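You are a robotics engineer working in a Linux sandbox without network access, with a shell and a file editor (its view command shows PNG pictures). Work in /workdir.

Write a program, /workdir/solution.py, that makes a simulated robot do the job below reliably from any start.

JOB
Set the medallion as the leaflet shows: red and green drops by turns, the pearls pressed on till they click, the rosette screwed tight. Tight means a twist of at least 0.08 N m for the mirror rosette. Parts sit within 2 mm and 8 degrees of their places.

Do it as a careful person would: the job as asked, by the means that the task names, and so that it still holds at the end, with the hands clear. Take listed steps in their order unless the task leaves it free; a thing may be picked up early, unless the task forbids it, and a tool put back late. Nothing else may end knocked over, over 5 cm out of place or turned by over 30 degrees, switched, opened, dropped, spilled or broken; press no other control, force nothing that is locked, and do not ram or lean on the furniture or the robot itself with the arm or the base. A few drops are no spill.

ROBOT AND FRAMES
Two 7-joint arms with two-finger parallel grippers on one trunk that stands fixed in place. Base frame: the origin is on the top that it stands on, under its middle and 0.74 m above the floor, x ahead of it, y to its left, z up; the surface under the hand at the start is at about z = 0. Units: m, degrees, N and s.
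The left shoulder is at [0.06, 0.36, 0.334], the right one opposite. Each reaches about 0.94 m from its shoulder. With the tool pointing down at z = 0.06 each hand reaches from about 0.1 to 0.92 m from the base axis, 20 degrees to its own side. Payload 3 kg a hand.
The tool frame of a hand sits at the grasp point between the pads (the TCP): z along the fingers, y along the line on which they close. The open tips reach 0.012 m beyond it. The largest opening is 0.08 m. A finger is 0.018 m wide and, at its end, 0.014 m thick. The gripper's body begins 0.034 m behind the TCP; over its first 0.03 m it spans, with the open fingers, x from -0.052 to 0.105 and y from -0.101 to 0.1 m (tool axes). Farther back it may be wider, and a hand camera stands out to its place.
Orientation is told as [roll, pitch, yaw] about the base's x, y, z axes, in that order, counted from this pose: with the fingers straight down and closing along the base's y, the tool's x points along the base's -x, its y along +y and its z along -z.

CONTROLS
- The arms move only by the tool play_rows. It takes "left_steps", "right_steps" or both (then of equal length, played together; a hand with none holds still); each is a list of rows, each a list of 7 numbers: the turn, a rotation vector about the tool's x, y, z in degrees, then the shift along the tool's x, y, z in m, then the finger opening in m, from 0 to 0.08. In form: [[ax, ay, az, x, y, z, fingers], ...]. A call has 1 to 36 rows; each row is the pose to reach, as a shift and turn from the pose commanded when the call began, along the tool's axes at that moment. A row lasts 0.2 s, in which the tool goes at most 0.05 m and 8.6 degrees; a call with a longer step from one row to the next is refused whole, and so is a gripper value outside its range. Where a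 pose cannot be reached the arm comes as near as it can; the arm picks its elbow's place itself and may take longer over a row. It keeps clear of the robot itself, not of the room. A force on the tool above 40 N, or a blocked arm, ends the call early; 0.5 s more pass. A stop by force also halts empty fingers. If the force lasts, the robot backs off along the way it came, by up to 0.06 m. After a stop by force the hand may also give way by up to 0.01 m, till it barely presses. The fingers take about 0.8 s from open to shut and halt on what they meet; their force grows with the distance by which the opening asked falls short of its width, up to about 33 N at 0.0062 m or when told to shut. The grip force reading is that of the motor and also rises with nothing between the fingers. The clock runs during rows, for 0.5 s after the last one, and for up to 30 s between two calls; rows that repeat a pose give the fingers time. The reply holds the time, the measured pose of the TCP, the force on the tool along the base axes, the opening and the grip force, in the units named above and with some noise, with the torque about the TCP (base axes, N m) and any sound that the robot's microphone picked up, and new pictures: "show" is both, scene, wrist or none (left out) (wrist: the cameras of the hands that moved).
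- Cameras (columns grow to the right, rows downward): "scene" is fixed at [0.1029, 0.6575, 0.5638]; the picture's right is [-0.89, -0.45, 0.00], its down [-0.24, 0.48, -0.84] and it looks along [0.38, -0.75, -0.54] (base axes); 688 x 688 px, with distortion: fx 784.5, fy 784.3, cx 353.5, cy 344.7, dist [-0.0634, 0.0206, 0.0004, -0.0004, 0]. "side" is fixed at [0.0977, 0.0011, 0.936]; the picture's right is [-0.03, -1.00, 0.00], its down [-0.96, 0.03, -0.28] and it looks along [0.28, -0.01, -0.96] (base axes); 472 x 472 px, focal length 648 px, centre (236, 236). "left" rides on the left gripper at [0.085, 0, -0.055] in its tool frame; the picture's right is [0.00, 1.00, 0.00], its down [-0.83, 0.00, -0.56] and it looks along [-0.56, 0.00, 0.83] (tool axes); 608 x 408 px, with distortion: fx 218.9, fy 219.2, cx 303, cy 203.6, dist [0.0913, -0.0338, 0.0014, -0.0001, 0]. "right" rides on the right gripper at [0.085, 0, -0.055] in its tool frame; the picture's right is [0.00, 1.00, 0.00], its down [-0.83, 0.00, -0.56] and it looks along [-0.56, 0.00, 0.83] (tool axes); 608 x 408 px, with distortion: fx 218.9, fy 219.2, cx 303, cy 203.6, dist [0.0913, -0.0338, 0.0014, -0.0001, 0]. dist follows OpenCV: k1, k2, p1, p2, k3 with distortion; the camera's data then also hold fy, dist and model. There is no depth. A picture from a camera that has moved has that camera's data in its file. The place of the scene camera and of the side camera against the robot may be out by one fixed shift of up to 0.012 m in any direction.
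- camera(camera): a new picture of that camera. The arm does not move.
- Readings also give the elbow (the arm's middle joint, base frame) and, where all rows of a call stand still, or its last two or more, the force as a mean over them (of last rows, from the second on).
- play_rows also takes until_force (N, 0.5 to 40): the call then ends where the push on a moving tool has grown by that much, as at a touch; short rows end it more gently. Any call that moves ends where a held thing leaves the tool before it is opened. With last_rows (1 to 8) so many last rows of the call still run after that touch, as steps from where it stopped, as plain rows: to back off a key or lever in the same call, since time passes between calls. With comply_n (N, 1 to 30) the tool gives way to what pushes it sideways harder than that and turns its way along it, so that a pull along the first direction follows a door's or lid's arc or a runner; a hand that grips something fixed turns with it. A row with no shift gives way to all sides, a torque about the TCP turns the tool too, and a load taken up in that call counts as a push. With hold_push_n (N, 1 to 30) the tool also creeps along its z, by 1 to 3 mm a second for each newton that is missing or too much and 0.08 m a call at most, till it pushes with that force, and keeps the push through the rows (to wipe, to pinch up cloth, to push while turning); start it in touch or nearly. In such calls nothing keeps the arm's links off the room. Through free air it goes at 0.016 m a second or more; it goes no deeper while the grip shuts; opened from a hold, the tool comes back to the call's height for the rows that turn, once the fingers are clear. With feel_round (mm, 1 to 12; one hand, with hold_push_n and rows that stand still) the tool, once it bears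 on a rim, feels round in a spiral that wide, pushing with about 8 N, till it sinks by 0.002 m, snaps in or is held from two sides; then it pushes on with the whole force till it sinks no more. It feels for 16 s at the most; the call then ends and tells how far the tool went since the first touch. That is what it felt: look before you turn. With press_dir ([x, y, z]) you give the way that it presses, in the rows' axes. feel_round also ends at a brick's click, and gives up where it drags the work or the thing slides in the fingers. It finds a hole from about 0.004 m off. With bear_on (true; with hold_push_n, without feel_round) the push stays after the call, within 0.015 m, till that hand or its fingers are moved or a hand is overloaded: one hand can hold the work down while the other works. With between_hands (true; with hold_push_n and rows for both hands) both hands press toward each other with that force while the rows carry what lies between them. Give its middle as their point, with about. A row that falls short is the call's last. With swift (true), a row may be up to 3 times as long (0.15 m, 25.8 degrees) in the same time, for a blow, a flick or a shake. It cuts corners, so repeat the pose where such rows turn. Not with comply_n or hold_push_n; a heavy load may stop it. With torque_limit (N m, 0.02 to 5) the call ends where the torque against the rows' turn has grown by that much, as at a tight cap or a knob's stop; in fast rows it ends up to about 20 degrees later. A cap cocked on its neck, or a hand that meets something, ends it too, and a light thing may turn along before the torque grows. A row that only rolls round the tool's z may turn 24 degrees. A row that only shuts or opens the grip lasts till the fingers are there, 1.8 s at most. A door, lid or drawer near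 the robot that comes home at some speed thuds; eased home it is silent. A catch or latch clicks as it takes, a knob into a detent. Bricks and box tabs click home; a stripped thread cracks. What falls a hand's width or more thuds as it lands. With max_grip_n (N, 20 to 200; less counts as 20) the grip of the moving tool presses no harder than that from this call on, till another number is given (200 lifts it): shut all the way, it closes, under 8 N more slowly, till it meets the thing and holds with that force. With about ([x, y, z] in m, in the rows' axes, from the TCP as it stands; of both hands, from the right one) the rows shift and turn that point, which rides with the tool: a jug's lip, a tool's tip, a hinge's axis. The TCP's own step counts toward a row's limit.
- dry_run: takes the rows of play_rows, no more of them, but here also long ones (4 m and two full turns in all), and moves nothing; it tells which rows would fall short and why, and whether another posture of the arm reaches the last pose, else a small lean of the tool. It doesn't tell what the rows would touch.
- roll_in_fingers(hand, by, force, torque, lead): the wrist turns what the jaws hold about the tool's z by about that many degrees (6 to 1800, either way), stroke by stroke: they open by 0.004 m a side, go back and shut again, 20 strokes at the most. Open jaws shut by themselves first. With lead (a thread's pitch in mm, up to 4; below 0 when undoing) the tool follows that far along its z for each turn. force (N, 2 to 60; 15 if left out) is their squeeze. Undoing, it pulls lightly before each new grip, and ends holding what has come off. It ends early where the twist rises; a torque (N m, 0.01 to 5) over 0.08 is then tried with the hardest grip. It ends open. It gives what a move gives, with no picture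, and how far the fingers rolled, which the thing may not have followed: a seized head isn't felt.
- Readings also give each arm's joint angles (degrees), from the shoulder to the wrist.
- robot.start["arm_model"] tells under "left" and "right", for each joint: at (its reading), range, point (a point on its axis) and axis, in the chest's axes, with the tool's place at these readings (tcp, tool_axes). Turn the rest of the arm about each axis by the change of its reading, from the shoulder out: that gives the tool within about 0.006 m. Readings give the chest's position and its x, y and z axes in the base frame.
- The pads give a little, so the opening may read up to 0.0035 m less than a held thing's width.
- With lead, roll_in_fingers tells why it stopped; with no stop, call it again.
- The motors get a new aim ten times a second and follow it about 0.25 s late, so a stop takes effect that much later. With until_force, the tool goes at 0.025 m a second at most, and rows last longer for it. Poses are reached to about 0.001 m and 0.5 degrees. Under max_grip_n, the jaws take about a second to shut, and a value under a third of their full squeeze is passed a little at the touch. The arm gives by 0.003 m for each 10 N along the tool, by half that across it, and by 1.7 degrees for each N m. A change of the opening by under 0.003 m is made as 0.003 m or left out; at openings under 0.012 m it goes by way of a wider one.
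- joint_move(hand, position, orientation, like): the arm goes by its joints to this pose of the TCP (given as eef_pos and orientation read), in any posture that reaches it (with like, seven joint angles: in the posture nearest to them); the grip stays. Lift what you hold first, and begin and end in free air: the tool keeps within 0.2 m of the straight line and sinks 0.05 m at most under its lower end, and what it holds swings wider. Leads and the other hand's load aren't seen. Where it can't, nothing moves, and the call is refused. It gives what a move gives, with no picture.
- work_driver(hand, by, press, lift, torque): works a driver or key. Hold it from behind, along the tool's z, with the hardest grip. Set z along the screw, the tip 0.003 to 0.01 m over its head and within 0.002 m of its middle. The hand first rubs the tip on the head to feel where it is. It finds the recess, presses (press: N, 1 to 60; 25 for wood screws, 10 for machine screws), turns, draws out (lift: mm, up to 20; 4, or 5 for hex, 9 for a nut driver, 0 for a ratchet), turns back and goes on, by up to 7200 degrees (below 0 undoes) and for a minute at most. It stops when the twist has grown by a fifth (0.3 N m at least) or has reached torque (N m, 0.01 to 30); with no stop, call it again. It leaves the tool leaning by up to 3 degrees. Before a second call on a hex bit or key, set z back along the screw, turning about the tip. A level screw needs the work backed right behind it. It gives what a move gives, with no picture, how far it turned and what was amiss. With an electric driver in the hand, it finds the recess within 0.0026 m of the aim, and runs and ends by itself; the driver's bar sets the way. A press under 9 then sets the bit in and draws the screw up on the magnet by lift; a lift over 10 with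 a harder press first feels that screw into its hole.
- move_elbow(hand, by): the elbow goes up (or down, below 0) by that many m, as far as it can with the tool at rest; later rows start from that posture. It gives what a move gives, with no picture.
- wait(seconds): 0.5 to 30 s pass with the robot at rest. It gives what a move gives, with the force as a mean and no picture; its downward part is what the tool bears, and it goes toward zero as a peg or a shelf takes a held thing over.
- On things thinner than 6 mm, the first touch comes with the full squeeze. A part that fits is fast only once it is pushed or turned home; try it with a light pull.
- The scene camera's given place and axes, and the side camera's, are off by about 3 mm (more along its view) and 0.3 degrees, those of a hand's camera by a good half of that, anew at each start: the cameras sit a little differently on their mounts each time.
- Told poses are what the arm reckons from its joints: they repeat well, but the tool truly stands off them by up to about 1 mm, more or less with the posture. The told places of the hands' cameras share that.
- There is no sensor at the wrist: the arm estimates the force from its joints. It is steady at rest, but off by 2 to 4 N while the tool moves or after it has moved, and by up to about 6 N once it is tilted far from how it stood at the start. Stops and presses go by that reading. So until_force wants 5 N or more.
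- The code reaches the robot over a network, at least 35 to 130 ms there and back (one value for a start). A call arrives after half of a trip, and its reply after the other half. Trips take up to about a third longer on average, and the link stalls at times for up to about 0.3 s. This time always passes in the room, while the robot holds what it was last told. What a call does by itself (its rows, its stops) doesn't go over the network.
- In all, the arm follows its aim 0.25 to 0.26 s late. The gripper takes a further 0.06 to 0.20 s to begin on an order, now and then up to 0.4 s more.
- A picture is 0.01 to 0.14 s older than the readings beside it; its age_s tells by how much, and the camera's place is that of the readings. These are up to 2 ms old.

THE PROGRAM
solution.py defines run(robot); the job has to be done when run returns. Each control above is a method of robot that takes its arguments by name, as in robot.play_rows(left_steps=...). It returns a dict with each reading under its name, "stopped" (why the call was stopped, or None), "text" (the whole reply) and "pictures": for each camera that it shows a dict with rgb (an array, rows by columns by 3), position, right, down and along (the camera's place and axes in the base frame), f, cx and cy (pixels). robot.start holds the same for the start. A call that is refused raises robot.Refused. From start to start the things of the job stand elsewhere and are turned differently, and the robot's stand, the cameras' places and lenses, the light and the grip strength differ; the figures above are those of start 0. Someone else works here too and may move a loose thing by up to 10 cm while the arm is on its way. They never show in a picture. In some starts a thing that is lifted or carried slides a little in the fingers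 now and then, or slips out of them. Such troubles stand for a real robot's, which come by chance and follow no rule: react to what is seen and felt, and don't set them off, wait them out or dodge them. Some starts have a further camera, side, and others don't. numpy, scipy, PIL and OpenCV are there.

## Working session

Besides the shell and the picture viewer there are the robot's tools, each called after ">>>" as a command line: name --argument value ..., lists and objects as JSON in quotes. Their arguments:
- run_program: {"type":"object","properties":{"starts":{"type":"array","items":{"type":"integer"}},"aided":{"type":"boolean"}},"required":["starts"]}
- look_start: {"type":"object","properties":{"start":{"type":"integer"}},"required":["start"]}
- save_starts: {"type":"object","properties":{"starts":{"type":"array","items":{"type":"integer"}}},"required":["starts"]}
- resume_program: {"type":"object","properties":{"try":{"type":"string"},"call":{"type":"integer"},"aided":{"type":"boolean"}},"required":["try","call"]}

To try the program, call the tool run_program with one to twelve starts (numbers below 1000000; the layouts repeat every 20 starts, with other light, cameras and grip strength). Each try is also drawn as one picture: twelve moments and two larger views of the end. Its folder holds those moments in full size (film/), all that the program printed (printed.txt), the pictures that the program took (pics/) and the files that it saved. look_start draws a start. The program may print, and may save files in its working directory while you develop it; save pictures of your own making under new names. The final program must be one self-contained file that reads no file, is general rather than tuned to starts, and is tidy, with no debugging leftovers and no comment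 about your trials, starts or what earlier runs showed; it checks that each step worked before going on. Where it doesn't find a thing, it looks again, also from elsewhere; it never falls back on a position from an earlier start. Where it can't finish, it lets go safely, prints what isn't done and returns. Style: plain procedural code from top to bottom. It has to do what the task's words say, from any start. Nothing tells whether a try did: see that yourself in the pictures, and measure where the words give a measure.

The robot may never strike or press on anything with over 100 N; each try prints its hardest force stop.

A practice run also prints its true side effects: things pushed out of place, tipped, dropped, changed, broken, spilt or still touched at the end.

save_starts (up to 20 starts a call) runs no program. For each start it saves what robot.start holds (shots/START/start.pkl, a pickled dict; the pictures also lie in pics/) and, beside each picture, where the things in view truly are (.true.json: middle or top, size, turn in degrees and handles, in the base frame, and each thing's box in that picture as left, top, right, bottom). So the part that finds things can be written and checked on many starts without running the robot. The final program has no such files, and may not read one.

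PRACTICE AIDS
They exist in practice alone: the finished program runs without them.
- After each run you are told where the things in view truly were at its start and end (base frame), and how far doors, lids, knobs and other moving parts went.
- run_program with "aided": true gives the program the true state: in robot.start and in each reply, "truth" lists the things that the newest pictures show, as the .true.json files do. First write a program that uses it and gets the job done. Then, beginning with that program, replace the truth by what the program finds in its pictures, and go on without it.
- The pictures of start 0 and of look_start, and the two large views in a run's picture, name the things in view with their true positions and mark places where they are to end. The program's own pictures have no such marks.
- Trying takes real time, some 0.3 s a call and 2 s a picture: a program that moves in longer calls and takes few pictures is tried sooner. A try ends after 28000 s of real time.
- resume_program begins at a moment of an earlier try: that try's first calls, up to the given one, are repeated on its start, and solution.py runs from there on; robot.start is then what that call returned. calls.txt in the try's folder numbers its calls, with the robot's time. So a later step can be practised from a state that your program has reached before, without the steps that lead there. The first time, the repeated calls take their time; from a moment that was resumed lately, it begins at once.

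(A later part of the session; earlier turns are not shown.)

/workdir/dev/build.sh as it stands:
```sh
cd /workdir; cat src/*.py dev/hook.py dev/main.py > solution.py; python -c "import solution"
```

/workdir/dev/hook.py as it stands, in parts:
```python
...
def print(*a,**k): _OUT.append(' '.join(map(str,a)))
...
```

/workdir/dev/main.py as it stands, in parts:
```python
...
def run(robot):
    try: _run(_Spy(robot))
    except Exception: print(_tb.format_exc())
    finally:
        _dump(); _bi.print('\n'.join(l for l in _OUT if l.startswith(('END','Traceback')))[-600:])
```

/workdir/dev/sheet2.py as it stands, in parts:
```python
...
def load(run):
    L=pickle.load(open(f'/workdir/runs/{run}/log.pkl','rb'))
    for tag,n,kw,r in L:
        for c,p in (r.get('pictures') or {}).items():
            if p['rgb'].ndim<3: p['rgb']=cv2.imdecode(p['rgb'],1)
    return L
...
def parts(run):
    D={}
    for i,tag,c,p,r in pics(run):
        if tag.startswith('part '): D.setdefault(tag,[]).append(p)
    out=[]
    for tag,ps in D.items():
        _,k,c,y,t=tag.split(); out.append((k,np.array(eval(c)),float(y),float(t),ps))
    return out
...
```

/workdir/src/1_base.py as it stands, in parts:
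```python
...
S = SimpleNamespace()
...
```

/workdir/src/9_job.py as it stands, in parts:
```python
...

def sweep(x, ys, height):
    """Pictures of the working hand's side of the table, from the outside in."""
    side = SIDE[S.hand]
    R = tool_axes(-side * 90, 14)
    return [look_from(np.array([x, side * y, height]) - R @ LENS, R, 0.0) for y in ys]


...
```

>>> run_program --starts '[65,60,67,68]'

```text
start 65: the program ran to its end; ended at 1295 s after 540 calls; force stops 0; side effects: none; picture: runs/010_start65/film.png
truly, at the start (base frame, m): red drop stone middle [0.395, 0.087, 0.017], turned -5.0 degrees; green drop stone middle [0.372, -0.322, 0.007], turned -71.0 degrees; red drop stone middle [0.219, 0.146, 0.007], turned 98.0 degrees; green drop stone middle [0.463, 0.087, 0.017], turned 50.0 degrees; red drop stone middle [0.392, -0.243, 0.017], turned 164.0 degrees; green drop stone middle [0.491, -0.162, 0.007], turned 91.0 degrees; half drilled pearl middle [0.398, 0.171, 0.017], turned -129.0 degrees; half drilled pearl middle [0.352, 0.09, 0.017], turned 90.0 degrees; half drilled pearl middle [0.271, 0.182, 0.017], turned 33.0 degrees; half drilled pearl middle [0.359, -0.145, 0.017], turned 42.0 degrees; half drilled pearl middle [0.278, -0.301, 0.007], turned 65.0 degrees; half drilled pearl middle [0.275, -0.127, 0.017], turned 62.0 degrees; mirror rosette middle [0.467, -0.227, 0.022], turned 60.0 degrees; reel holder middle [0.53, 0.34, 0.023], turned -90.0 degrees; medallion leaflet middle [0.615, -0.069, 0.133], turned -90.0 degrees; pearl thread middle [0.408, 0.413, 0.005]
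truly, at the end (base frame, m): red drop stone middle [0.396, -0.026, 0.041], turned 32.0 degrees; green drop stone middle [0.346, -0.056, 0.041], turned -148.0 degrees; red drop stone middle [0.371, -0.07, 0.041], turned -89.0 degrees; green drop stone middle [0.371, -0.012, 0.041], turned 91.0 degrees; red drop stone middle [0.346, -0.027, 0.041], turned 151.0 degrees; green drop stone middle [0.396, -0.055, 0.041], turned -29.0 degrees; half drilled pearl middle [0.398, -0.087, 0.043], turned -138.0 degrees; half drilled pearl middle [0.345, -0.087, 0.043], turned 33.0 degrees; half drilled pearl middle [0.397, 0.005, 0.043], turned -48.0 degrees; half drilled pearl middle [0.344, 0.004, 0.043], turned 57.0 degrees; half drilled pearl middle [0.318, -0.042, 0.043], turned 134.0 degrees; half drilled pearl middle [0.424, -0.041, 0.043], turned 18.0 degrees; mirror rosette middle [0.371, -0.041, 0.046], turned 152.0 degrees; pink kurti middle [0.375, -0.573, 0.032], its own corners (two of the hem, then the upper outer ends) [[0.37, -0.494, 0.001], [0.378, -0.566, 0.001], [0.276, -0.622, 0.001], [0.451, -0.518, 0.001]], the middle of its top edge [0.352, -0.657, 0.005], 20% lying open; teal end bead middle [0.335, 0.511, 0.01], turned 90.0 degrees; pearl thread middle [0.408, 0.413, 0.005]
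END 1295.4 [('green', False, False)]

start 60: the program ran to its end; ended at 229 s after 96 calls; force stops 0; side effects: md drop4 is still touched; picture: runs/010_start60/film.png
truly, at the start (base frame, m): red drop stone middle [0.365, 0.08, 0.017], turned -108.0 degrees; green drop stone middle [0.236, 0.154, 0.017], turned -5.0 degrees; red drop stone middle [0.481, 0.259, 0.007], turned 149.0 degrees; green drop stone middle [0.491, 0.004, 0.007], turned -130.0 degrees; red drop stone middle [0.482, -0.186, 0.013], turned 22.0 degrees; green drop stone middle [0.375, -0.245, 0.017], turned 179.0 degrees; half drilled pearl middle [0.362, 0.162, 0.017], turned 72.0 degrees; half drilled pearl middle [0.4, 0.106, 0.017], turned 6.0 degrees; half drilled pearl middle [0.296, 0.238, 0.007], turned -54.0 degrees; half drilled pearl middle [0.404, -0.193, 0.017], turned -30.0 degrees; half drilled pearl middle [0.276, -0.211, 0.017], turned 148.0 degrees; half drilled pearl middle [0.228, -0.076, 0.007], turned -87.0 degrees; mirror rosette middle [0.486, -0.13, 0.015], turned 14.0 degrees; medallion leaflet middle [0.619, -0.057, 0.133], turned -90.0 degrees; medallion frame middle [0.37, -0.04, 0.026], turned -90.0 degrees; reel holder middle [0.53, 0.34, 0.023], turned -90.0 degrees
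truly, at the end (base frame, m): red drop stone middle [0.336, 0.05, 0.017], turned -108.0 degrees; green drop stone middle [0.236, 0.154, 0.017], turned -5.0 degrees; red drop stone middle [0.306, 0.06, 0.017], turned -111.0 degrees; green drop stone middle [0.491, 0.004, 0.007], turned -130.0 degrees; red drop stone middle [0.395, -0.026, 0.041], turned 30.0 degrees; green drop stone middle [0.375, -0.245, 0.017], turned 179.0 degrees; half drilled pearl middle [0.362, 0.162, 0.017], turned 72.0 degrees; half drilled pearl middle [0.4, 0.106, 0.017], turned 6.0 degrees; half drilled pearl middle [0.296, 0.238, 0.007], turned -54.0 degrees; half drilled pearl middle [0.404, -0.193, 0.017], turned -30.0 degrees; half drilled pearl middle [0.276, -0.211, 0.017], turned 148.0 degrees; half drilled pearl middle [0.228, -0.076, 0.007], turned -87.0 degrees; mirror rosette middle [0.486, -0.13, 0.015], turned 13.0 degrees; medallion frame middle [0.37, -0.04, 0.026], turned -90.0 degrees; blue setting board middle [0.355, -0.04, 0.009], turned -90.0 degrees; medallion leaflet middle [0.619, -0.057, 0.133], turned -90.0 degrees
l last):
  File "solution.py", line 1522, in run
    try: _run(_Spy(robot))
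         ~~~~^^^^^^^^^^^^^
  File "solution.py", line 1488, in run
    do_job()
    ~~~~~~^^
  File "solution.py", line 1476, in do_job
    if not advance(part):
           ~~~~~~~^^^^^^
  File "solution.py", line 1425, in advance
    if not (grip.seat and set_part(grip.seat)):
                          ~~~~~~~~^^^^^^^^^^^
  File "solution.py", line 1374, in set_part
    S.parts.remove(part)
    ~~~~~~~~~~~~~~^^^^^^
ValueError: The truth value of an array with more than one element is ambiguous. Use a.any() or a.all()

start 67: the program ran to its end; ended at 711 s after 403 calls; force stops 0; side effects: none; picture: runs/010_start67/film.png
truly, at the start (base frame, m): red drop stone middle [0.422, 0.102, 0.017], turned 133.0 degrees; green drop stone middle [0.377, -0.312, 0.007], turned 173.0 degrees; red drop stone middle [0.396, 0.252, 0.007], turned 151.0 degrees; green drop stone middle [0.493, 0.162, 0.007], turned -86.0 degrees; red drop stone middle [0.482, -0.251, 0.013], turned 0.0 degrees; green drop stone middle [0.486, -0.058, 0.007], turned -94.0 degrees; half drilled pearl middle [0.336, 0.158, 0.017], turned 3.0 degrees; half drilled pearl middle [0.377, 0.098, 0.017], turned -171.0 degrees; half drilled pearl middle [0.253, 0.163, 0.017], turned 147.0 degrees; half drilled pearl middle [0.357, -0.134, 0.017], turned 94.0 degrees; half drilled pearl middle [0.216, -0.254, 0.007], turned -121.0 degrees; half drilled pearl middle [0.246, -0.107, 0.017], turned 123.0 degrees; mirror rosette middle [0.445, -0.187, 0.022], turned -164.0 degrees; medallion frame middle [0.37, -0.04, 0.026], turned -90.0 degrees; blue setting board middle [0.355, -0.04, 0.009], turned -90.0 degrees; medallion leaflet middle [0.619, -0.033, 0.133], turned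 -92.0 degrees
truly, at the end (base frame, m): red drop stone middle [0.394, -0.026, 0.041], turned 30.0 degrees; green drop stone middle [0.395, -0.055, 0.041], turned -29.0 degrees; red drop stone middle [0.37, -0.07, 0.041], turned -91.0 degrees; green drop stone middle [0.344, -0.055, 0.041], turned -150.0 degrees; red drop stone middle [0.344, -0.026, 0.041], turned 150.0 degrees; green drop stone middle [0.369, -0.011, 0.041], turned 90.0 degrees; half drilled pearl middle [0.396, 0.006, 0.043], turned -96.0 degrees; half drilled pearl middle [0.343, -0.086, 0.043], turned 178.0 degrees; half drilled pearl middle [0.396, -0.086, 0.043], turned 127.0 degrees; half drilled pearl middle [0.316, -0.04, 0.043], turned 33.0 degrees; half drilled pearl middle [0.216, -0.254, 0.007], turned -121.0 degrees; half drilled pearl middle [0.343, 0.006, 0.043], turned -127.0 degrees; mirror rosette middle [0.445, -0.187, 0.022], turned -164.0 degrees; blue setting board middle [0.355, -0.04, 0.009], turned -90.0 degrees; medallion frame middle [0.369, -0.04, 0.026], turned -90.0 degrees; pink kurti middle [0.374, -0.573, 0.032], its own corners (two of the hem, then the upper outer ends) [[0.37, -0.494, 0.001], [0.378, -0.566, 0.001], [0.276, -0.622, 0.001], [0.451, -0.518, 0.001]], the middle of its top edge [0.351, -0.657, 0.005], 20% lying open
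Traceback (most recent call last):
  File "solution.py", line 1522, in run
    try: _run(_Spy(robot))
         ~~~~^^^^^^^^^^^^^
  File "solution.py", line 1488, in run
    do_job()
    ~~~~~~^^
  File "solution.py", line 1476, in do_job
    if not advance(part):
           ~~~~~~~^^^^^^
  File "solution.py", line 1411, in advance
    S.parts.remove(part)
    ~~~~~~~~~~~~~~^^^^^^
ValueError: The truth value of an array with more than one element is ambiguous. Use a.any() or a.all()

start 68: the program ran to its end; ended at 587 s after 339 calls; force stops 0; side effects: none; picture: runs/010_start68/film.png
truly, at the start (base frame, m): red drop stone middle [0.436, 0.146, 0.017], turned 4.0 degrees; green drop stone middle [0.262, 0.028, 0.017], turned -48.0 degrees; red drop stone middle [0.338, 0.226, 0.007], turned 51.0 degrees; green drop stone middle [0.394, 0.062, 0.017], turned -62.0 degrees; red drop stone middle [0.5, -0.245, 0.007], turned 101.0 degrees; green drop stone middle [0.345, -0.243, 0.017], turned 30.0 degrees; half drilled pearl middle [0.361, 0.151, 0.017], turned 135.0 degrees; half drilled pearl middle [0.365, 0.118, 0.017], turned -172.0 degrees; half drilled pearl middle [0.227, 0.148, 0.007], turned 159.0 degrees; half drilled pearl middle [0.357, -0.192, 0.017], turned 90.0 degrees; half drilled pearl middle [0.29, -0.254, 0.017], turned -149.0 degrees; half drilled pearl middle [0.242, -0.09, 0.017], turned 0.0 degrees; mirror rosette middle [0.486, -0.187, 0.015], turned 103.0 degrees; medallion leaflet middle [0.627, -0.013, 0.133], turned -89.0 degrees; reel holder middle [0.53, 0.34, 0.023], turned -90.0 degrees; medallion frame middle [0.37, -0.04, 0.026], turned -90.0 degrees
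truly, at the end (base frame, m): red drop stone middle [0.395, -0.024, 0.041], turned 32.0 degrees; green drop stone middle [0.396, -0.054, 0.041], turned -30.0 degrees; red drop stone middle [0.345, -0.025, 0.041], turned 147.0 degrees; green drop stone middle [0.345, -0.054, 0.041], turned -150.0 degrees; red drop stone middle [0.371, -0.068, 0.041], turned -89.0 degrees; green drop stone middle [0.37, -0.01, 0.041], turned 90.0 degrees; half drilled pearl middle [0.344, -0.085, 0.043], turned 30.0 degrees; half drilled pearl middle [0.397, -0.085, 0.043], turned -167.0 degrees; half drilled pearl middle [0.317, -0.039, 0.043], turned 162.0 degrees; half drilled pearl middle [0.344, 0.007, 0.043], turned 109.0 degrees; half drilled pearl middle [0.397, 0.007, 0.043], turned 168.0 degrees; half drilled pearl middle [0.242, -0.09, 0.017], turned 0.0 degrees; mirror rosette middle [0.486, -0.187, 0.015], turned 104.0 degrees; medallion leaflet middle [0.627, -0.013, 0.133], turned -89.0 degrees; teal end bead middle [0.335, 0.511, 0.01], turned 90.0 degrees; medallion frame middle [0.37, -0.039, 0.026], turned -90.0 degrees
Traceback (most recent call last):
  File "solution.py", line 1522, in run
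    try: _run(_Spy(robot))
         ~~~~^^^^^^^^^^^^^
  File "solution.py", line 1488, in run
    do_job()
    ~~~~~~^^
  File "solution.py", line 1476, in do_job
    if not advance(part):
           ~~~~~~~^^^^^^
  File "solution.py", line 1411, in advance
    S.parts.remove(part)
    ~~~~~~~~~~~~~~^^^^^^
ValueError: The truth value of an array with more than one element is ambiguous. Use a.any() or a.all()
```

```bash
cd /workdir && python - <<'E'
def sub(f,a,b,n=1):
    s=open(f).read(); assert s.count(a)>=1,(f,a); open(f,'w').write(s.replace(a,b) if n==0 else s.replace(a,b,n))
f='src/9_job.py'
sub(f,'S.parts.remove(part)','strike_off(part)',0)
sub(f,'def sweep(','''def strike_off(part):
    S.parts = [other for other in S.parts if other is not part]


def sweep(''')
sub('dev/hook.py',"print('\\n'.join(l for l in _OUT if l.startswith(('END','Traceback')))[-600:])" if False else "for l in _OUT if l.startswith(('END','Traceback')))","for l in _OUT if l.startswith(('END','Traceback')) or 'leant' in l or 'blocked' in l)") if "for l in _OUT if l.startswith(('END','Traceback')))" in open('dev/hook.py').read() else print(open('dev/hook.py').read())
E
cat > dev/log.sh <<'E'
# brief log of a run: bash dev/log.sh 010_start65
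grep -v 'in hand\|touch$\|heard: snap$' /workdir/runs/$1/out.txt | sed -E 's/([0-9]\.[0-9]{3})[0-9]+/\1/g; s/ +/ /g' | cut -c1-${2:-200}
E
cat dev/hook.py | tail -5; bash dev/log.sh 010_start65 | sed -n '1,400p' | grep -v '^ grip\|^ plan\|^ seen\|^ frame 0.[6-9]' | head -150
```

```text
# ---- dev hook: logs every call
import pickle as _pk, time as _tm, builtins as _bi
LOG=[]; TAG=['']; _OUT=[]
def print(*a,**k): _OUT.append(' '.join(map(str,a)))
class _Spy:
    def __init__(s,r): s.r=r; s.start=r.start; s.Refused=r.Refused; LOG.append(('start','start',{},r.start))
    def __getattr__(s,n):
        f=getattr(s.r,n)
        def g(**kw):
            t=_tm.time(); r=f(**kw); r['real']=_tm.time()-t
            LOG.append((TAG[0],n,{k:v for k,v in kw.items() if not k.endswith('steps')},r))
            ex=[l for l in r['text'].split('\n') if l and ('short' in l or not l.startswith(('left','right','chest','t:','every row','stops so far'))) and n!='camera' and not l.endswith('.png')]
            ex=[l.replace('the force on the tool changed by as much as was asked; the commanded pose now lies on the row\'s line, as far along as the tool got','touch') for l in ex]
            if ex: print('      >>',len(LOG)-1,n,' / '.join(ex)[:330])
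            return r
        return g
def _dump():
    out=[]
    for tag,n,kw,r in LOG:
        r=dict(r)
        if r.get('pictures'):
            r['pictures']={c:dict(p,rgb=cv2.imencode('.png',p['rgb'])[1]) for c,p in r['pictures'].items()}
        out.append((tag,n,kw,r))
    _pk.dump(out,open('log.pkl','wb'))
    open('out.txt','w').write('\n'.join(_OUT)+'\n')

        if r.get('pictures'):
            r['pictures']={c:dict(p,rgb=cv2.imencode('.png',p['rgb'])[1]) for c,p in r['pictures'].items()}
        out.append((tag,n,kw,r))
    _pk.dump(out,open('log.pkl','wb'))
    open('out.txt','w').write('\n'.join(_OUT)+'\n')
survey [ 0.4 -0. 0. ] [('red', [396.0, 87.0, 16.0], 0, 1.0), ('red', [392.0, -244.0, 17.0], 0, 1.0), ('red', [219.0, 146.0, 6.0], 0, 1.0), ('green', [464.0, 87.0, 16.0], 0, 1.0), ('green', [491.0, -16
== 51.8 left red [395.9 86.9 16.1]
 lowered [[0.0, -0.4, -0.0], [-0.2, 0.2, 0.3], [0.2, 0.3, -0.4]] [ 0.2 -0. 0.4] height -0.4 [0.2, -1.9, 2.6]
 home? red 30 [-0.3 0.1 0.5] 0.56 1.0
== 98.0 right red [ 392.1 -244.1 16.6]
 lowered [[-0.1, 0.3, 0.8], [-0.1, 0.4, -0.5], [0.2, -0.4, 0.4]] [ 0.1 -0.3 0.6] height -0.6 [-2.3, -0.6, 4.5]
 home? red 150 [ 0.2 -0.4 0.2] 0.61 1.0
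== 129.5 right red [219. 146.3 5.6]
 >> 61 play_rows right hand out of reach, approached as far as the arm can: row 5 (row 5: the arm would meet the other arm; short by 0.019 m and 0.0 degrees)
 costs None 0.420
 down [ 0.3 0.8 -0.3] [282.4 42.2 23. ] [0.0, 0.1, 29.9] tilt 0.100
== 161.0 right red [282.2 42.8 16.3]
 lowered [[-0.4, -0.4, -0.3], [0.6, 0.3, 0.3], [-0.5, -0.3, 0.1]] [-0. 0.1 0.3] height -0.3 [-1.2, 0.1, 5.1]
 home? red -90 [-0.1 0. 0.1] 0.73 1.0
== 193.8 right green [464. 87.2 16.4]
 costs None 0.767
 down [ 0.9 -0.2 -0.4] [283. 42.2 24.8] [0.3, 10.1, -179.8] tilt 1.922
== 218.3 right green [282.9 41.8 16.3]
 lowered [[0.6, -0.1, -0.3], [-0.2, 0.2, 0.0], [-0.6, 0.2, 0.0]] [ 0.4 -0.7 0.3] height -0.3 [-2.4, -0.1, 3.8]
 home? green 90 [ 0.3 -0.3 0.1] 0.71 1.0
== 249.8 right green [ 490.8 -162.2 6.2]
 costs None 6.761
 >> 141 dry_run right hand would fall short: row 26, 27, 28, 29, 30, 31, 32, 33, 34, 35, 36 (row 26: the arm would meet the robot's body; short by 0.002 m and 67.0 degrees; another posture of the arm 
 >> 142 dry_run right hand would fall short: row 28, 29, 30, 31, 32, 33, 34 (row 28: the arm would meet the robot's body; short by 0.002 m and 68.0 degrees; another posture of the arm reaches the last
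 >> 143 dry_run right hand would fall short: row 28, 29, 30 (row 28: the arm would meet the robot's body; short by 0.002 m and 75.0 degrees; another posture of the arm reaches the last pose)
 down [ 0.1 -0.2 -0.5] [285. 40.8 23. ] [-0.2, -0.2, 149.9] tilt 0.282
== 294.3 right green [282.1 41.8 16.3]
 lowered [[-0.3, -0.2, -0.2], [0.2, 0.3, 0.0], [-0.2, 0.1, -0.5]] [ 0.9 -0.2 -1.4] height 1.4 [-1.3, -0.6, 3.0]
 pushed 1.4 [0.4, -2.7, 8.0]
 home? green -30 [-0.6 -0.2 0.8] 0.55 1.0
== 328.0 right green [ 372.8 -323.5 6.4]
 costs None 0.876
 >> 180 dry_run right hand would fall short: row 28, 29, 30, 31, 32, 33, 34, 35 (row 28: the arm would meet the robot's body; short by 0.001 m and 42.0 degrees; another posture of the arm reaches the 
 down [ 0.1 0.2 -0.3] [ 380.1 -228.8 23.2] [-0.1, -0.1, -14.9] tilt 0.141
== 353.9 right green [ 378.1 -227.8 16.2]
 lowered [[-0.3, 0.1, -0.2], [-0.0, 0.2, -0.1], [-0.2, -0.3, 0.5]] [-0. -0. -0.4] height 0.4 [-2.3, -1.1, 5.5]
 home? green -150 [-0.3 -0. 0.3] 0.67 1.0
== 388.1 right pearl [ 358. -146. 16.]
 hole 0.0 66.187 0.907 0.959
 lowered [[0.3, 0.1, 0.3], [0.3, -0.0, -0.3], [0.2, 0.0, 0.2]] [ 0.1 -0.1 -0.7] height 0.7 [-2.2, -0.7, 3.2]
 press [1.3 0.9 0.5] [-3.4, -3.4, 19.6] 1
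 home? pearl 120 [-0. 0.1 -0.2] 0.82 1.0
== 427.1 right pearl [397. 172. 16.]
 hole 0.0 66.967 0.982 0.961
 lowered [[0.2, -0.5, -0.1], [-0.4, -0.1, 0.1], [-0.3, -0.3, 0.3]] [ 0.6 0.3 -1.8] height 1.8 [-0.5, -1.0, 1.4]
 press [ 0.3 -0.2 1.9] [-1.3, -2.6, 14.5] 1
 home? pearl 300 [ 0.2 -0. 0.1] 0.82 1.0
== 465.8 right pearl [352. 91. 16.]
 hole 0.0 66.967 0.963 0.975
 lowered [[-0.2, -0.1, 0.1], [-0.0, 0.2, -0.2], [-0.2, 0.1, -0.2]] [ 0.4 -0.5 -2.3] height 2.3 [-0.6, -2.0, 1.8]
 pushed 2.1 [-1.3, -4.4, 7.7]
 press [0.4 0.2 1.1] [-3.3, -0.6, 15.8] 1
 home? pearl 240 [ 0.3 -0.1 0. ] 0.82 1.0
== 507.4 right pearl [271. 182.5 16. ]
 >> 297 play_rows right hand out of reach, approached as far as the arm can: row 3 (row 3: the arm would meet the other arm; short by 0.01 m and 0.0 degrees)
 hole 0.0 68.976 0.985 0.957
 lowered [[-0.4, 0.3, 0.0], [0.3, -0.6, 0.2], [0.5, 0.8, 0.4]] [-0. 0.1 -0.8] height 0.8 [-1.9, 0.1, 2.2]
 press [0.6 0.9 0.7] [-3.6, -0.7, 16.4] 1
 home? pearl 60 [-0.1 -0. -0.2] 0.84 1.0
== 550.3 right pearl [ 274. -300.5 6. ]
 >> 329 play_rows right hand out of reach, approached as far as the arm can: row 4 (row 4: joint 4 at its end (1 is at the shoulder); short by 0.025 m and 0.0 degrees)
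 hole 0.0 66.656 0.729 0.809
 >> 331 dry_run right hand would fall short: row 2, 3, 4, 5, 6 (row 2: joint 4 at its end (1 is at the shoulder); short by 0.006 m and 7.0 degrees; another posture of the arm reaches the last pose)
 >> 332 dry_run right hand would fall short: row 1, 2, 3 (row 1: joint 4 at its end (1 is at the shoulder); short by 0.005 m and 4.0 degrees; another posture of the arm reaches the last pose)
 >> 333 dry_run right hand would fall short: row 3, 4, 5, 6, 7, 8, 9, 10, 11, 12 (row 3: joint 4 at its end (1 is at the shoulder); short by 0.004 m and 7.0 degrees; another posture of the arm reaches
 costs None 2.646
 down [ 0.5 0.5 -0.1] [282. 42.4 25.7] [0.0, 20.2, 135.1] tilt 4.051
== 580.4 right pearl [282.6 42.5 16. ]
 hole 0.0 65.716 0.964 0.964
 lowered [[-0.2, 0.2, -0.1], [-0.3, 0.2, 0.5], [0.4, -0.3, -0.5]] [ 0.3 -0.2 -4.5] height 4.5 [-1.1, -1.0, 1.3]
 pushed 2.2 [-2.4, -1.4, 2.4]
 press [0.8 1.1 0.9] [-5.8, -2.3, 15.7] 1
 home? pearl 180 [ 0. 0.2 -0.3] 0.84 1.0
== 624.7 left pearl [ 274. -128. 16.]
 hole 0.0 65.244 0.855 0.953
 lowered [[-0.3, 0.5, 0.6], [0.1, 0.3, -0.7], [0.0, 0.0, 0.1]] [-0.3 -0.3 -1.1] height 1.1 [0.0, -1.2, 0.4]
 press [ 0.5 -1.1 0.4] [-5.2, 5.9, 25.1] 1
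 home? pearl 0 [-0. 0. 0.2] 0.82 1.0
== 675.1 right rosette [ 467.4 -227. 21.6]
 lowered [[-0.1, -0.3, -0.4], [-0.0, -0.1, 0.1], [0.1, -0.2, 0.2]] [ 0.1 0.3 -2.9] height 2.9 [-1.3, -0.9, 3.5]
 >> 427 roll_in_fingers fingers rolled: 540.0 / strokes: 4
 rolled [370.8 -40.7 62.6] [0.3, 0.2, -61.2]
 >> 428 roll_in_fingers fingers rolled: 496.0 / strokes: 5 / stopped: the twist at the wrist rose to the torque asked for
 rolled [370.6 -41.2 61.6] [0.4, 0.1, 6.4]
 home? rosette 0 [-0.1 0.1 0.6] 0.64 1.0
 home? red -90 [0.8 0.2 0.3] 0.65 0.666
 home? red 30 [-0.5 0.3 -0.4] 0.6 0.666
 home? red 150 [-0. -0.1 -1. ] 0.49 0.666
 home? green 90 [-0.4 -0.3 0.1] 0.62 0.666
 home? green -30 [-0.6 0. 2. ] 0.58 1.0
 home? green -150 [-0.7 -0. 0.9] 0.62 0.666
 home? pearl 0 [-0.1 -0.1 0.5] 0.81 0.666
 home? pearl 60 [-0.1 -0. -0.1] 0.83 1.0
 home? pearl 120 [-0.2 0. -0.2] 0.84 1.0
 home? pearl 180 [-0.2 0.1 -0.1] 0.84 1.0
 home? pearl 240 [-0.1 -0.1 0.2] 0.84 0.666
 home? pearl 300 [-0.4 -0.1 -0. ] 0.86 0.333
 home? rosette 0 [-0.1 0.1 0.6] 0.61 1.0
== 798.2 right green [396. -55.4 40. ]
 costs None None
 no grip
== 803.2 right green [395.7 -55.2 40. ]
 costs None None
 no grip
== 843.0 left green [396.1 -55. 40.2]
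 costs None None
 no grip
== 850.2 left green [396.4 -55.2 40.2]
 costs None None
 no grip
== 870.8 left green [396.4 -55.2 40.5]
 costs None None
 no grip
== 914.4 right green [396.4 -55.3 40.2]
 costs None None
 no grip
 >> 456 play_rows right hand out of reach, approached as far as the arm can: row 8 (row 8: the arm would meet the robot's body; short by 0.028 m and 3.0 degrees)
 >> 463 play_rows left hand out of reach, approached as far as the arm can: row 5 (row 5: the arm would meet the robot's body; short by 0.017 m and 3.0 degrees)
 >> 465 play_rows left hand out of reach, approached as far as the arm can: row 1 (row 1: the arm would meet the robot's body; short by 0.033 m and 2.0 degrees)
 >> 467 play_rows left hand out of reach, approached as far as the arm can: row 1 (row 1: the arm would meet the robot's body; short by 0.037 m and 2.0 degrees)
 >> 469 play_rows left hand out of reach, approached as far as the arm can: row 1 (row 1: the arm would meet the robot's body; short by 0.039 m and 1.0 degrees)
 >> 471 play_rows left hand out of reach, approached as far as the arm can: row 1 (row 1: the arm would meet the robot's body; short by 0.038 m and 1.0 degrees)
survey [ 0.4 -0. 0. ] [('rosette', [601.0, -157.0, -3.0], 134, 1.0), ('green', [525.0, 306.0, -4.0], 51, 1.0), ('green', [396.0, -56.0, 40.0], 0, 1.0), ('rosette', [550.0, -207.0, 34.0], 86, 1.0), ('r
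== 966.0 left green [524.6 306.2 -4.4]
 costs None None
 no grip
== 984.7 left green [538.8 297.1 6.8]
 costs None None
 no grip
== 1008.8 left green [556.9 306.1 6.7]
 costs None None
 no grip
== 1031.5 left green [553.3 306.5 6.7]
 costs None None
 no grip
== 1053.6 left green [558.7 319.8 6.2]
 costs None None
 no grip
== 1076.3 left green [562.2 319.6 6.5]
 costs None None
 no grip
== 1098.2 left green [564.4 324.3 6.7]
 costs None None
 no grip
== 1120.1 left green [566.5 338.5 -4. ]
 costs None None
 no grip
== 1143.8 left green [563.6 338.2 6.7]
 costs None None
 no grip
```

```bash
cd /workdir && python - <<'E'
import pickle,numpy as np
L=pickle.load(open('runs/010_start65/log.pkl','rb'))
last=None
for i,(t,n,kw,r) in enumerate(L):
    if 'left_elbow' not in r: continue
    for h in('left','right'):
        pass
    e=np.array(r['left_elbow']+r['right_elbow'])
    if last is None or abs(e-last).max()>0.12 or 'out of reach' in r['text']:
        last=e
        print(i,'!'*('out of reach' in r['text']),*[f"{h[0]} {np.round(r[h+'_eef_pos'],2).tolist()} y{r[h+'_orientation'][2]:.0f} e{np.round(r[h+'_elbow'],2).tolist()} {np.round(r[h+'_joint angles']).astype(int).tolist()}" for h in('left','right')])
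print({j:v for j,v in L[0][3]['arm_model']['left'].items()} if isinstance(L[0][3]['arm_model']['left'],dict) else L[0][3]['arm_model']['left'])
E
```

```text
0  l [0.53, 0.19, 0.29] y0 e[0.1, 0.34, 0.66] [14, -6, 6, 132, 1, 54, 19] r [0.56, -0.32, 0.31] y0 e[0.11, -0.35, 0.66] [2, -6, 2, 129, 0, 57, 4]
1  l [0.38, 0.5, 0.24] y-60 e[-0.04, 0.4, 0.64] [1, -30, -26, 161, -18, 48, -70] r [0.56, -0.32, 0.31] y0 e[0.11, -0.36, 0.66] [2, -6, 2, 129, 0, 57, 4]
10  l [0.38, 0.5, 0.24] y-60 e[-0.04, 0.4, 0.64] [1, -30, -26, 161, -18, 48, -70] r [0.38, -0.5, 0.24] y60 e[0.06, -0.2, 0.62] [-68, -38, 48, 159, 34, 54, -110]
13  l [0.37, 0.07, 0.17] y-90 e[0.12, 0.3, 0.65] [32, 0, 14, 144, -14, 46, -34] r [0.38, -0.5, 0.24] y60 e[0.06, -0.2, 0.62] [-68, -38, 48, 159, 34, 54, -110]
18  l [0.35, -0.02, 0.08] y125 e[0.25, 0.3, 0.59] [-2, 27, 48, 139, -43, 30, -152] r [0.38, -0.5, 0.24] y60 e[0.06, -0.2, 0.62] [-68, -38, 48, 159, 34, 54, -109]
39  l [0.38, 0.5, 0.24] y-60 e[-0.01, 0.32, 0.65] [-27, -28, 3, 162, 2, 47, -85] r [0.38, -0.5, 0.24] y60 e[0.06, -0.19, 0.61] [-69, -39, 48, 159, 34, 54, -110]
61 ! l [0.38, 0.5, 0.24] y-60 e[-0.0, 0.32, 0.65] [-28, -28, 5, 161, 3, 47, -86] r [0.22, 0.23, 0.07] y120 e[0.08, -0.12, 0.55] [-89, -35, 164, 113, 17, 34, -56]
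72  l [0.38, 0.5, 0.24] y-60 e[-0.0, 0.32, 0.65] [-28, -28, 5, 161, 3, 47, -86] r [0.28, 0.04, 0.04] y30 e[-0.05, -0.11, 0.52] [-52, -46, 122, 137, 72, 40, -17]
97  l [0.38, 0.5, 0.24] y-60 e[-0.0, 0.32, 0.65] [-28, -28, 4, 161, 3, 47, -86] r [0.46, 0.18, 0.06] y135 e[0.11, -0.06, 0.46] [-88, -56, 134, 95, 50, 51, -109]
111  l [0.38, 0.5, 0.24] y-60 e[-0.0, 0.32, 0.65] [-28, -28, 4, 161, 3, 47, -86] r [0.19, 0.02, 0.06] y150 e[-0.0, -0.18, 0.6] [-51, -24, 132, 150, 53, 22, -117]
131  l [0.38, 0.5, 0.24] y-60 e[-0.0, 0.32, 0.65] [-28, -28, 4, 161, 3, 47, -86] r [0.4, -0.18, 0.05] y150 e[0.12, -0.17, 0.6] [-91, -26, 131, 152, 62, 22, -167]
138  l [0.38, 0.5, 0.24] y-60 e[-0.0, 0.32, 0.65] [-28, -28, 4, 161, 3, 47, -86] r [0.49, -0.16, 0.01] y-5 e[0.11, -0.07, 0.47] [-86, -57, 121, 133, 81, 47, -21]
149  l [0.38, 0.5, 0.24] y-60 e[-0.0, 0.32, 0.65] [-28, -28, 4, 161, 3, 47, -86] r [0.19, 0.02, 0.06] y150 e[-0.02, -0.18, 0.6] [-47, -26, 129, 149, 57, 24, -119]
171  l [0.38, 0.5, 0.24] y-60 e[-0.0, 0.32, 0.65] [-28, -28, 4, 161, 3, 47, -86] r [0.46, -0.32, 0.05] y45 e[0.17, -0.14, 0.55] [-99, -41, 118, 146, 74, 37, -90]
196  l [0.38, 0.5, 0.24] y-60 e[-0.0, 0.32, 0.65] [-28, -28, 4, 161, 3, 47, -86] r [0.34, -0.06, 0.07] y34 e[0.01, -0.15, 0.57] [-57, -35, 115, 147, 65, 35, -32]
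238  l [0.38, 0.5, 0.24] y-60 e[-0.0, 0.32, 0.65] [-28, -28, 4, 161, 3, 47, -86] r [0.39, 0.26, 0.06] y135 e[0.09, -0.06, 0.44] [-86, -59, 139, 85, 44, 53, -96]
247  l [0.38, 0.5, 0.24] y-60 e[-0.0, 0.32, 0.65] [-28, -28, 4, 161, 3, 47, -86] r [0.4, -0.08, 0.07] y120 e[0.09, -0.17, 0.59] [-80, -27, 127, 145, 51, 27, -117]
297 ! l [0.38, 0.5, 0.24] y-60 e[-0.0, 0.32, 0.65] [-28, -28, 4, 161, 3, 47, -86] r [0.21, 0.23, 0.07] y150 e[0.08, -0.12, 0.55] [-88, -34, 164, 114, 16, 34, -86]
329 ! l [0.38, 0.5, 0.24] y-60 e[-0.0, 0.32, 0.65] [-28, -28, 4, 161, 3, 47, -86] r [0.3, -0.3, 0.07] y45 e[0.02, -0.17, 0.6] [-51, -32, 94, 174, 84, 32, -84]
377  l [0.24, -0.21, 0.06] y-150 e[0.26, 0.17, 0.52] [32, 44, 40, 112, -44, 40, -49] r [0.38, -0.5, 0.24] y60 e[0.04, -0.22, 0.63] [-61, -35, 40, 160, 28, 52, -105]
387  l [0.42, -0.04, 0.07] y-180 e[0.3, 0.31, 0.55] [-1, 37, 46, 126, -47, 36, -101] r [0.38, -0.5, 0.24] y60 e[0.04, -0.22, 0.63] [-61, -35, 40, 160, 28, 52, -105]
411  l [0.38, 0.5, 0.24] y-60 e[0.01, 0.29, 0.65] [-39, -29, 17, 161, 11, 47, -92] r [0.38, -0.5, 0.24] y60 e[0.04, -0.22, 0.63] [-61, -35, 40, 160, 28, 52, -105]
412  l [0.38, 0.5, 0.24] y-60 e[0.01, 0.29, 0.65] [-39, -29, 17, 161, 11, 47, -92] r [0.38, -0.22, 0.06] y135 e[0.2, -0.37, 0.63] [-31, 12, 44, 162, -42, 13, -80]
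427  l [0.38, 0.5, 0.24] y-60 e[0.01, 0.29, 0.65] [-39, -29, 17, 161, 11, 47, -92] r [0.37, -0.04, 0.06] y-61 e[0.15, -0.21, 0.61] [69, 18, -20, 146, 20, 17, 92]
442  l [0.38, 0.5, 0.24] y-60 e[0.01, 0.29, 0.65] [-39, -29, 16, 161, 10, 47, -92] r [0.38, -0.5, 0.24] y60 e[-0.04, -0.38, 0.65] [-4, -30, -22, 161, -15, 48, -72]
443  l [0.39, -0.15, 0.08] y-135 e[0.28, 0.23, 0.54] [19, 40, 39, 113, -38, 41, -53] r [0.38, -0.5, 0.24] y60 e[-0.04, -0.38, 0.65] [-4, -30, -21, 161, -15, 48, -72]
452  l [0.38, 0.5, 0.24] y-60 e[0.02, 0.27, 0.65] [-44, -30, 22, 162, 15, 48, -95] r [0.38, -0.5, 0.24] y60 e[-0.03, -0.38, 0.65] [-4, -30, -22, 161, -15, 48, -72]
453  l [0.38, 0.5, 0.24] y-60 e[0.02, 0.27, 0.65] [-44, -30, 22, 162, 15, 48, -95] r [0.31, -0.02, 0.08] y120 e[0.14, -0.25, 0.63] [54, 10, 0, 152, 0, 17, -67]
456 ! l [0.38, 0.5, 0.24] y-60 e[0.02, 0.27, 0.65] [-44, -30, 22, 162, 15, 48, -95] r [0.31, -0.32, 0.12] y93 e[-0.12, -0.1, 0.42] [140, 74, -89, 174, 78, 67, -123]
462  l [0.38, 0.5, 0.24] y-60 e[0.02, 0.27, 0.65] [-44, -30, 22, 162, 15, 48, -95] r [0.38, -0.5, 0.24] y60 e[0.06, -0.21, 0.62] [113, 36, -134, 159, 32, 53, -108]
463 ! l [0.33, 0.41, 0.17] y-79 e[-0.03, 0.1, 0.5] [-55, -62, 72, 174, 62, 58, -124] r [0.38, -0.5, 0.24] y60 e[0.06, -0.21, 0.62] [114, 37, -134, 159, 32, 53, -108]
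465 ! l [0.33, 0.41, 0.17] y-79 e[-0.03, 0.1, 0.5] [-55, -62, 72, 174, 62, 58, -124] r [0.38, -0.5, 0.24] y60 e[0.06, -0.21, 0.62] [114, 37, -134, 159, 32, 53, -108]
467 ! l [0.33, 0.41, 0.17] y-79 e[-0.03, 0.1, 0.5] [-55, -62, 72, 174, 62, 58, -124] r [0.38, -0.5, 0.24] y60 e[0.06, -0.21, 0.62] [114, 37, -134, 159, 32, 53, -108]
469 ! l [0.33, 0.4, 0.17] y-79 e[-0.03, 0.1, 0.5] [-54, -62, 72, 174, 62, 58, -124] r [0.38, -0.5, 0.24] y60 e[0.06, -0.21, 0.62] [114, 37, -134, 159, 32, 53, -108]
471 ! l [0.33, 0.4, 0.17] y-79 e[-0.03, 0.1, 0.5] [-54, -62, 72, 174, 62, 58, -124] r [0.38, -0.5, 0.24] y60 e[0.06, -0.21, 0.62] [114, 37, -134, 159, 32, 53, -108]
473  l [0.47, 0.23, 0.04] y-165 e[0.14, 0.11, 0.53] [-91, -44, 120, 142, 74, 39, -197] r [0.38, -0.5, 0.24] y60 e[0.06, -0.21, 0.62] [114, 37, -134, 159, 32, 53, -108]
492  l [0.49, 0.38, 0.09] y-180 e[0.2, 0.28, 0.62] [-128, -18, 130, 148, 35, 24, -208] r [0.38, -0.5, 0.24] y60 e[0.06, -0.21, 0.62] [113, 36, -134, 159, 32, 53, -108]
503  l [0.42, 0.37, 0.15] y-90 e[0.07, 0.19, 0.61] [-66, -32, 80, 161, 34, 32, -108] r [0.38, -0.5, 0.24] y60 e[0.06, -0.21, 0.62] [113, 37, -134, 159, 32, 53, -108]
523 ! l [0.31, 0.31, 0.13] y-90 e[-0.14, 0.11, 0.42] [-36, -74, 89, 174, 74, 68, -115] r [0.38, -0.5, 0.24] y60 e[0.04, -0.23, 0.63] [120, 34, -140, 160, 27, 51, -104]
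529  l [0.38, 0.5, 0.24] y-60 e[0.05, 0.22, 0.63] [-63, -35, 42, 160, 29, 52, -106] r [0.38, -0.5, 0.24] y60 e[0.04, -0.23, 0.63] [120, 34, -140, 160, 27, 51, -104]
530 ! l [0.38, 0.5, 0.24] y-60 e[0.05, 0.22, 0.63] [-63, -35, 42, 160, 29, 52, -106] r [0.33, -0.4, 0.17] y79 e[-0.03, -0.1, 0.5] [125, 62, -107, 174, 63, 57, -124]
532 ! l [0.38, 0.5, 0.24] y-60 e[0.05, 0.22, 0.63] [-63, -35, 42, 160, 29, 52, -106] r [0.33, -0.4, 0.17] y79 e[-0.03, -0.1, 0.5] [125, 62, -107, 174, 63, 57, -124]
534 ! l [0.38, 0.5, 0.24] y-60 e[0.05, 0.22, 0.63] [-63, -35, 42, 160, 29, 52, -106] r [0.33, -0.4, 0.17] y79 e[-0.03, -0.1, 0.5] [125, 62, -107, 174, 63, 57, -124]
536 ! l [0.38, 0.5, 0.24] y-60 e[0.05, 0.22, 0.63] [-63, -35, 42, 160, 29, 52, -106] r [0.33, -0.4, 0.17] y79 e[-0.03, -0.1, 0.5] [125, 62, -107, 174, 63, 57, -124]
538 ! l [0.38, 0.5, 0.24] y-60 e[0.05, 0.22, 0.63] [-63, -35, 42, 160, 29, 52, -106] r [0.33, -0.4, 0.17] y79 e[-0.03, -0.1, 0.5] [125, 62, -107, 174, 63, 57, -124]
540  l [0.38, 0.5, 0.24] y-60 e[0.05, 0.22, 0.63] [-63, -35, 42, 160, 29, 52, -106] r [0.38, -0.5, 0.24] y60 e[0.11, -0.12, 0.56] [96, 53, -119, 157, 50, 66, -122]
{'at': [13.78, -6.21, 5.8, 132.53, 0.77, 53.66, 19.11], 'range': [[-164.0, 164.0], [-99.0, 99.0], [-164.0, 164.0], [6.0, 174.0], [-164.0, 164.0], [-33.0, 179.0], [-209.0, 119.0]], 'point': [[0.06, 0.36, 0.0], [0.06, 0.36, 0.0], [0.0268, 0.3681, 0.3142], [0.1041, 0.3406, 0.3231], [0.4422, 0.2224, 0.1619], [0.4422, 0.2224, 0.1619], [0.5253, 0.1936, 0.0549]], 'axis': [[0.0, 0.0, -1.0], [0.2382, 0.9712, 0.0], [0.1051, -0.0258, -0.9941], [0.3346, 0.9423, 0.0109], [-0.7611, 0.2634, 0.5927], [0.3271, 0.945, 0.0001], [0.0001, -0.0001, 1.0]], 'slides': [False, False, False, False, False, False, False], 'tcp': [0.5253, 0.1937, -0.0451], 'tool_axes':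 [[-1.0, -0.0003, 0.0001], [-0.0003, 1.0, 0.0001], [-0.0001, 0.0001, -1.0]]}
```

```bash
cd /workdir && grep -A1 '^== \(96\|98\|10\|11\)[0-9.]* left green' runs/010_start65/out.txt | grep seen | cut -c1-150; for s in 67 68 60; do echo; echo START $s; bash dev/log.sh 010_start$s 170 | grep -v '^ grip\|^ plan\|^ frame 0.[6-9]\|^ hole 0.0 \|^ home\|^ seen pearl\|^ press.* 1$\|^survey\|lowered.*height -\?[01]\.\|^ File\|^ *[~^]' | head -70; done
```

```text
  seen green [538.8 297.1   6.8] tilt 0.0 yaw 179.16783721515216 175.76345141279066
  seen green [556.9 306.1   6.7] tilt 0.0 yaw 52.30181134846727 142.55552981822936
  seen green [553.3 306.5   6.7] tilt 0.0 yaw -148.46055886845608 118.72323444972011
  seen green [558.7 319.8   6.2] tilt 0.0 yaw 84.18365710286085 83.63942783730693
  seen green [562.2 319.6   6.5] tilt 0.0 yaw 75.09404968024684 106.45011484982139
  seen green [564.4 324.3   6.7] tilt 0.0 yaw 77.0163510690407 116.4218750228615
  seen green [566.5 338.5  -4. ] tilt 9.278710764204153 yaw -111.7430620094974 180.82748023668606
  seen green [563.6 338.2   6.7] tilt 0.0 yaw 98.18642901841052 138.55991690419972
  seen green [568.4 338.8   6.4] tilt 0.0 yaw 86.38297988806448 157.27384631370077
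  seen green [572.1 329.8   6.3] tilt 0.0 yaw 93.39804265706414 146.9555152366085

START 67
== 52.3 left red [422.2 101.7 16.2]
 seen red [421.6 102.4 16.2] tilt 0.0 yaw 133.273 196.532
== 97.7 left red [395.2 251.9 6.4]
 seen red [395.4 251.6 6.3] tilt 0.0 yaw 151.313 250.371
 costs None 0.794
 down [ 0.2 0. -0.4] [394.6 156.1 24.8] [-0.2, 9.9, 0.0] tilt 2.109
== 126.4 left red [396.2 156. 16.4]
 seen red [396.1 156.1 16.5] tilt 0.0 yaw -89.677 229.548
 pushed -0.5 [1.2, -0.2, 1.0]
== 163.4 right red [ 486.6 -254.5 8.4]
 seen red [ 482.6 -251.2 12. ] tilt 36.188 yaw -3.641 233.849
 costs None 3.163
 down [ 0.2 0.3 11.3] [ 383.5 -221.5 27.6] [-0.4, 45.1, 29.4] tilt 14.807
== 196.8 right red [ 384.2 -221.7 30.9]
 seen red [ 386.7 -220.6 16.3] tilt 0.0 yaw -158.190 178.179
== 231.0 right green [ 377.1 -313.2 5.9]
 seen green [ 377.9 -312.4 5.8] tilt 0.0 yaw 173.077 235.427
 pushed 1.8 [2.8, -0.9, 6.0]
== 268.4 right green [484.3 -57.8 2.5]
 seen green [485.8 -57.1 5.9] tilt 91.023 yaw -91.421 204.586
 costs None 6.790
 >> 142 dry_run right hand would fall short: row 31, 32, 33 (row 31: the arm would meet the robot's body; short by 0.002 m and 80.0 degrees; another posture of the arm re
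 >> 143 dry_run right hand would fall short: row 30, 31, 32, 33, 34, 35, 36 (row 30: the arm would meet the robot's body; short by 0.002 m and 78.0 degrees; another postu
 >> 144 dry_run right hand would fall short: row 26, 27, 28, 29, 30, 31, 32, 33, 34, 35, 36 (row 26: the arm would meet the robot's body; short by 0.003 m and 81.0 degree
 down [ 0.6 -0.2 -1.6] [281.8 41.2 26.8] [0.0, -25.0, 74.9] tilt 66.469
== 301.1 right green [282.6 41.8 18.3]
 seen green [282.8 44.6 15.2] tilt 91.407 yaw -14.729 164.603
 costs None 4.786
 down [ 0.6 -0. -1.8] [295.3 54.1 27.4] [0.1, -25.2, 179.8] tilt 20.241
== 334.0 right green [288.6 54. 17. ]
 seen green [291.4 54.5 16.4] tilt 0.0 yaw 66.578 165.639
 pushed -0.5 [-0.6, -3.2, 3.4]
== 370.3 left green [494.5 162.1 4.2]
 seen green [493.7 162.5 5.7] tilt 90.282 yaw -85.092 238.449
 costs None 5.127
 down [ 0.6 0.1 -1.4] [401.5 159.3 26. ] [-0.1, -24.7, -75.2] tilt 64.660
== 402.4 left green [402.6 156.1 18.5]
 seen green [403.1 154.6 15.7] tilt 93.437 yaw -164.889 205.527
 costs None 4.924
 down [-0.2 -0.2 -0.8] [400.1 156.8 26.2] [0.1, -25.1, -75.2] tilt 22.597
== 429.8 left green [401.7 149.8 18.1]
 seen green [400.5 152.9 16. ] tilt 0.0 yaw 175.606 190.746
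== 462.0 left pearl [335.5 158.5 16. ]
== 504.9 left pearl [377.5 98.5 16. ]
== 543.5 left pearl [ 356.5 -134. 16. ]
 hole 0.046 43.635 0.913 0.907
== 584.5 left pearl [ 245.5 -105.5 16. ]
== 630.8 right pearl [251.5 164.5 16. ]
 >> 358 play_rows right hand out of reach, approached as far as the arm can: row 13 (row 13: the arm would meet the robot's body; short by 0.034 m and 5.0 degrees)
== 681.4 left pearl [ 212.5 -248. 6. ]
 >> 390 play_rows left hand out of reach, approached as far as the arm can: row 19 (row 19: the arm would meet the other arm; short by 0.008 m and 1.0 degrees)
 >> 392 play_rows left hand out of reach, approached as far as the arm can: row 1 (row 1: the arm would meet the other arm; short by 0.004 m and 1.0 degrees)
 hole 0.350 91.790 0.556 0.606
 >> 398 dry_run left hand would fall short: row 3, 4, 5, 6, 7, 8, 9, 10, 11, 12, 13, 14, 15, 16, 17, 18, 19, 20, 21, 22, 23, 24, 25 (row 3: the arm would meet the robot's
 >> 399 dry_run left hand would fall short: row 3, 4, 5, 6, 7, 8, 9, 10, 11, 12, 13, 14, 15, 16, 17, 18, 19, 20, 21, 22, 23, 24, 25, 26, 27, 28 (row 3: the arm would meet
 >> 400 dry_run left hand would fall short: row 3, 4, 5, 6, 7, 8, 9, 10, 11, 12, 13, 14, 15, 16, 17, 18, 19, 20, 21, 22, 23, 24, 25 (row 3: the arm would meet the robot's
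 costs None None
 no grip
== 701.7 left pearl [ 235. -108.5 6. ]
 not there
Traceback (most recent call last):
ValueError: The truth value of an array with more than one element is ambiguous. Use a.any() or a.all()


START 68
== 52.7 left red [436.4 146. 16.4]
 seen red [435.9 145.1 16.5] tilt 0.0 yaw 4.065 173.266
 pushed 1.4 [-1.8, 0.3, 5.1]
== 96.5 left red [338.1 227. 6.5]
 seen red [337.8 225.7 6.2] tilt 0.0 yaw 50.712 231.660
== 137.9 right green [ 501. -246.5 2.8]
 seen red [ 498.9 -245.4 5.6] tilt 179.102 yaw 100.728 245.302
 costs None 7.159
 down [-0.6 -0.1 -0.3] [298.3 66.1 25.8] [0.1, 44.9, 179.9] tilt 110.206
== 174.3 right red [305.4 65.9 19. ]
 seen red [303. 69.1 15.8] tilt 91.154 yaw -94.095 206.507
 costs None 4.465
 down [ 0.1 0.2 -1.5] [303. 66.1 26.3] [0.1, 44.9, -179.8] tilt 46.169
== 202.6 right red [306.1 66.2 18.4]
 seen red [299. 66.6 16.1] tilt 0.0 yaw -110.764 184.409
== 235.8 right green [ 345.1 -243.8 16.5]
 seen green [ 345.1 -243.2 16.6] tilt 0.0 yaw 30.107 187.780
== 268.5 right green [260.2 30.2 16.5]
 seen green [262.1 27.5 16.3] tilt 0.0 yaw -46.269 145.485
 pushed 1.6 [2.7, -2.5, 4.3]
== 300.7 right green [394.6 61.9 16.3]
 seen green [394.2 61.5 16. ] tilt 0.0 yaw -62.557 176.561
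== 334.2 right pearl [ 356.5 -192.5 16. ]
== 374.8 right pearl [364. 118. 16.]
 lowered [[0.1, -0.6, -0.2], [-0.6, 0.6, -0.4], [-0.1, -0.5, -0.2]] [ 0.2 -0.4 -2. ] height 2.0 [-1.3, 0.9, -0.7]
== 414.7 right pearl [359.5 151. 16. ]
== 456.9 right pearl [ 289. -255.5 16. ]
== 505.2 right pearl [226. 149.5 6. ]
 hole 0.018 40.865 0.690 0.673
 costs 6.595 1.770
 down [ 0.3 0.1 -0.6] [278.3 45.5 24.2] [0.0, -0.2, 134.7] tilt 4.878
== 540.9 right pearl [282.3 42.1 15.5]
== 580.4 right pearl [ 517. -216.5 6. ]
 not there
Traceback (most recent call last):
ValueError: The truth value of an array with more than one element is ambiguous. Use a.any() or a.all()


START 60
== 51.9 left red [365. 81.1 16.6]
 not there
== 68.9 left red [481.3 259.1 6.3]
 seen red [481.2 258.6 6. ] tilt 0.0 yaw 149.151 194.021
 costs None 0.874
 down [ 0.1 0. -0.6] [304.8 60.2 24.8] [-0.2, 10.2, -15.2] tilt 1.810
== 100.1 left red [306.1 60. 16.2]
 seen red [306.4 59.5 16.5] tilt 0.0 yaw -110.966 167.752
 not shown
== 114.2 right red [ 482.2 -186.3 10.6]
 seen red [ 482.5 -185.9 12.9] tilt 40.249 yaw 21.586 224.687
 costs None 2.798
 not shown
== 130.2 right red [306.4 59.5 16.5]
 seen red [306.6 60.1 16.4] tilt 0.0 yaw -110.784 180.512
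 descent stopped
== 146.8 right red [ 482.5 -185.9 12.9]
 seen red [ 482.1 -185.7 12.5] tilt 39.333 yaw 21.000 229.824
 costs None 2.830
 not shown
== 165.6 left red [306.6 60.1 16.4]
 seen red [306.3 59.6 16.2] tilt 0.0 yaw -111.348 164.269
 not shown
== 176.0 left red [ 482.1 -185.7 12.5]
 seen red [ 481.9 -185.8 12.1] tilt 41.873 yaw 21.708 232.466
 costs None 3.242
 down [ 0.1 -0.1 -1.3] [ 296.6 -139.8 29.6] [0.2, 45.1, 150.0] tilt 21.305
== 203.5 left red [ 294.1 -138.1 19.5]
 seen red [ 290.4 -138.2 16.1] tilt 0.0 yaw -20.775 173.784
Traceback (most recent call last):
ValueError: The truth value of an array with more than one element is ambiguous. Use a.any() or a.all()
```

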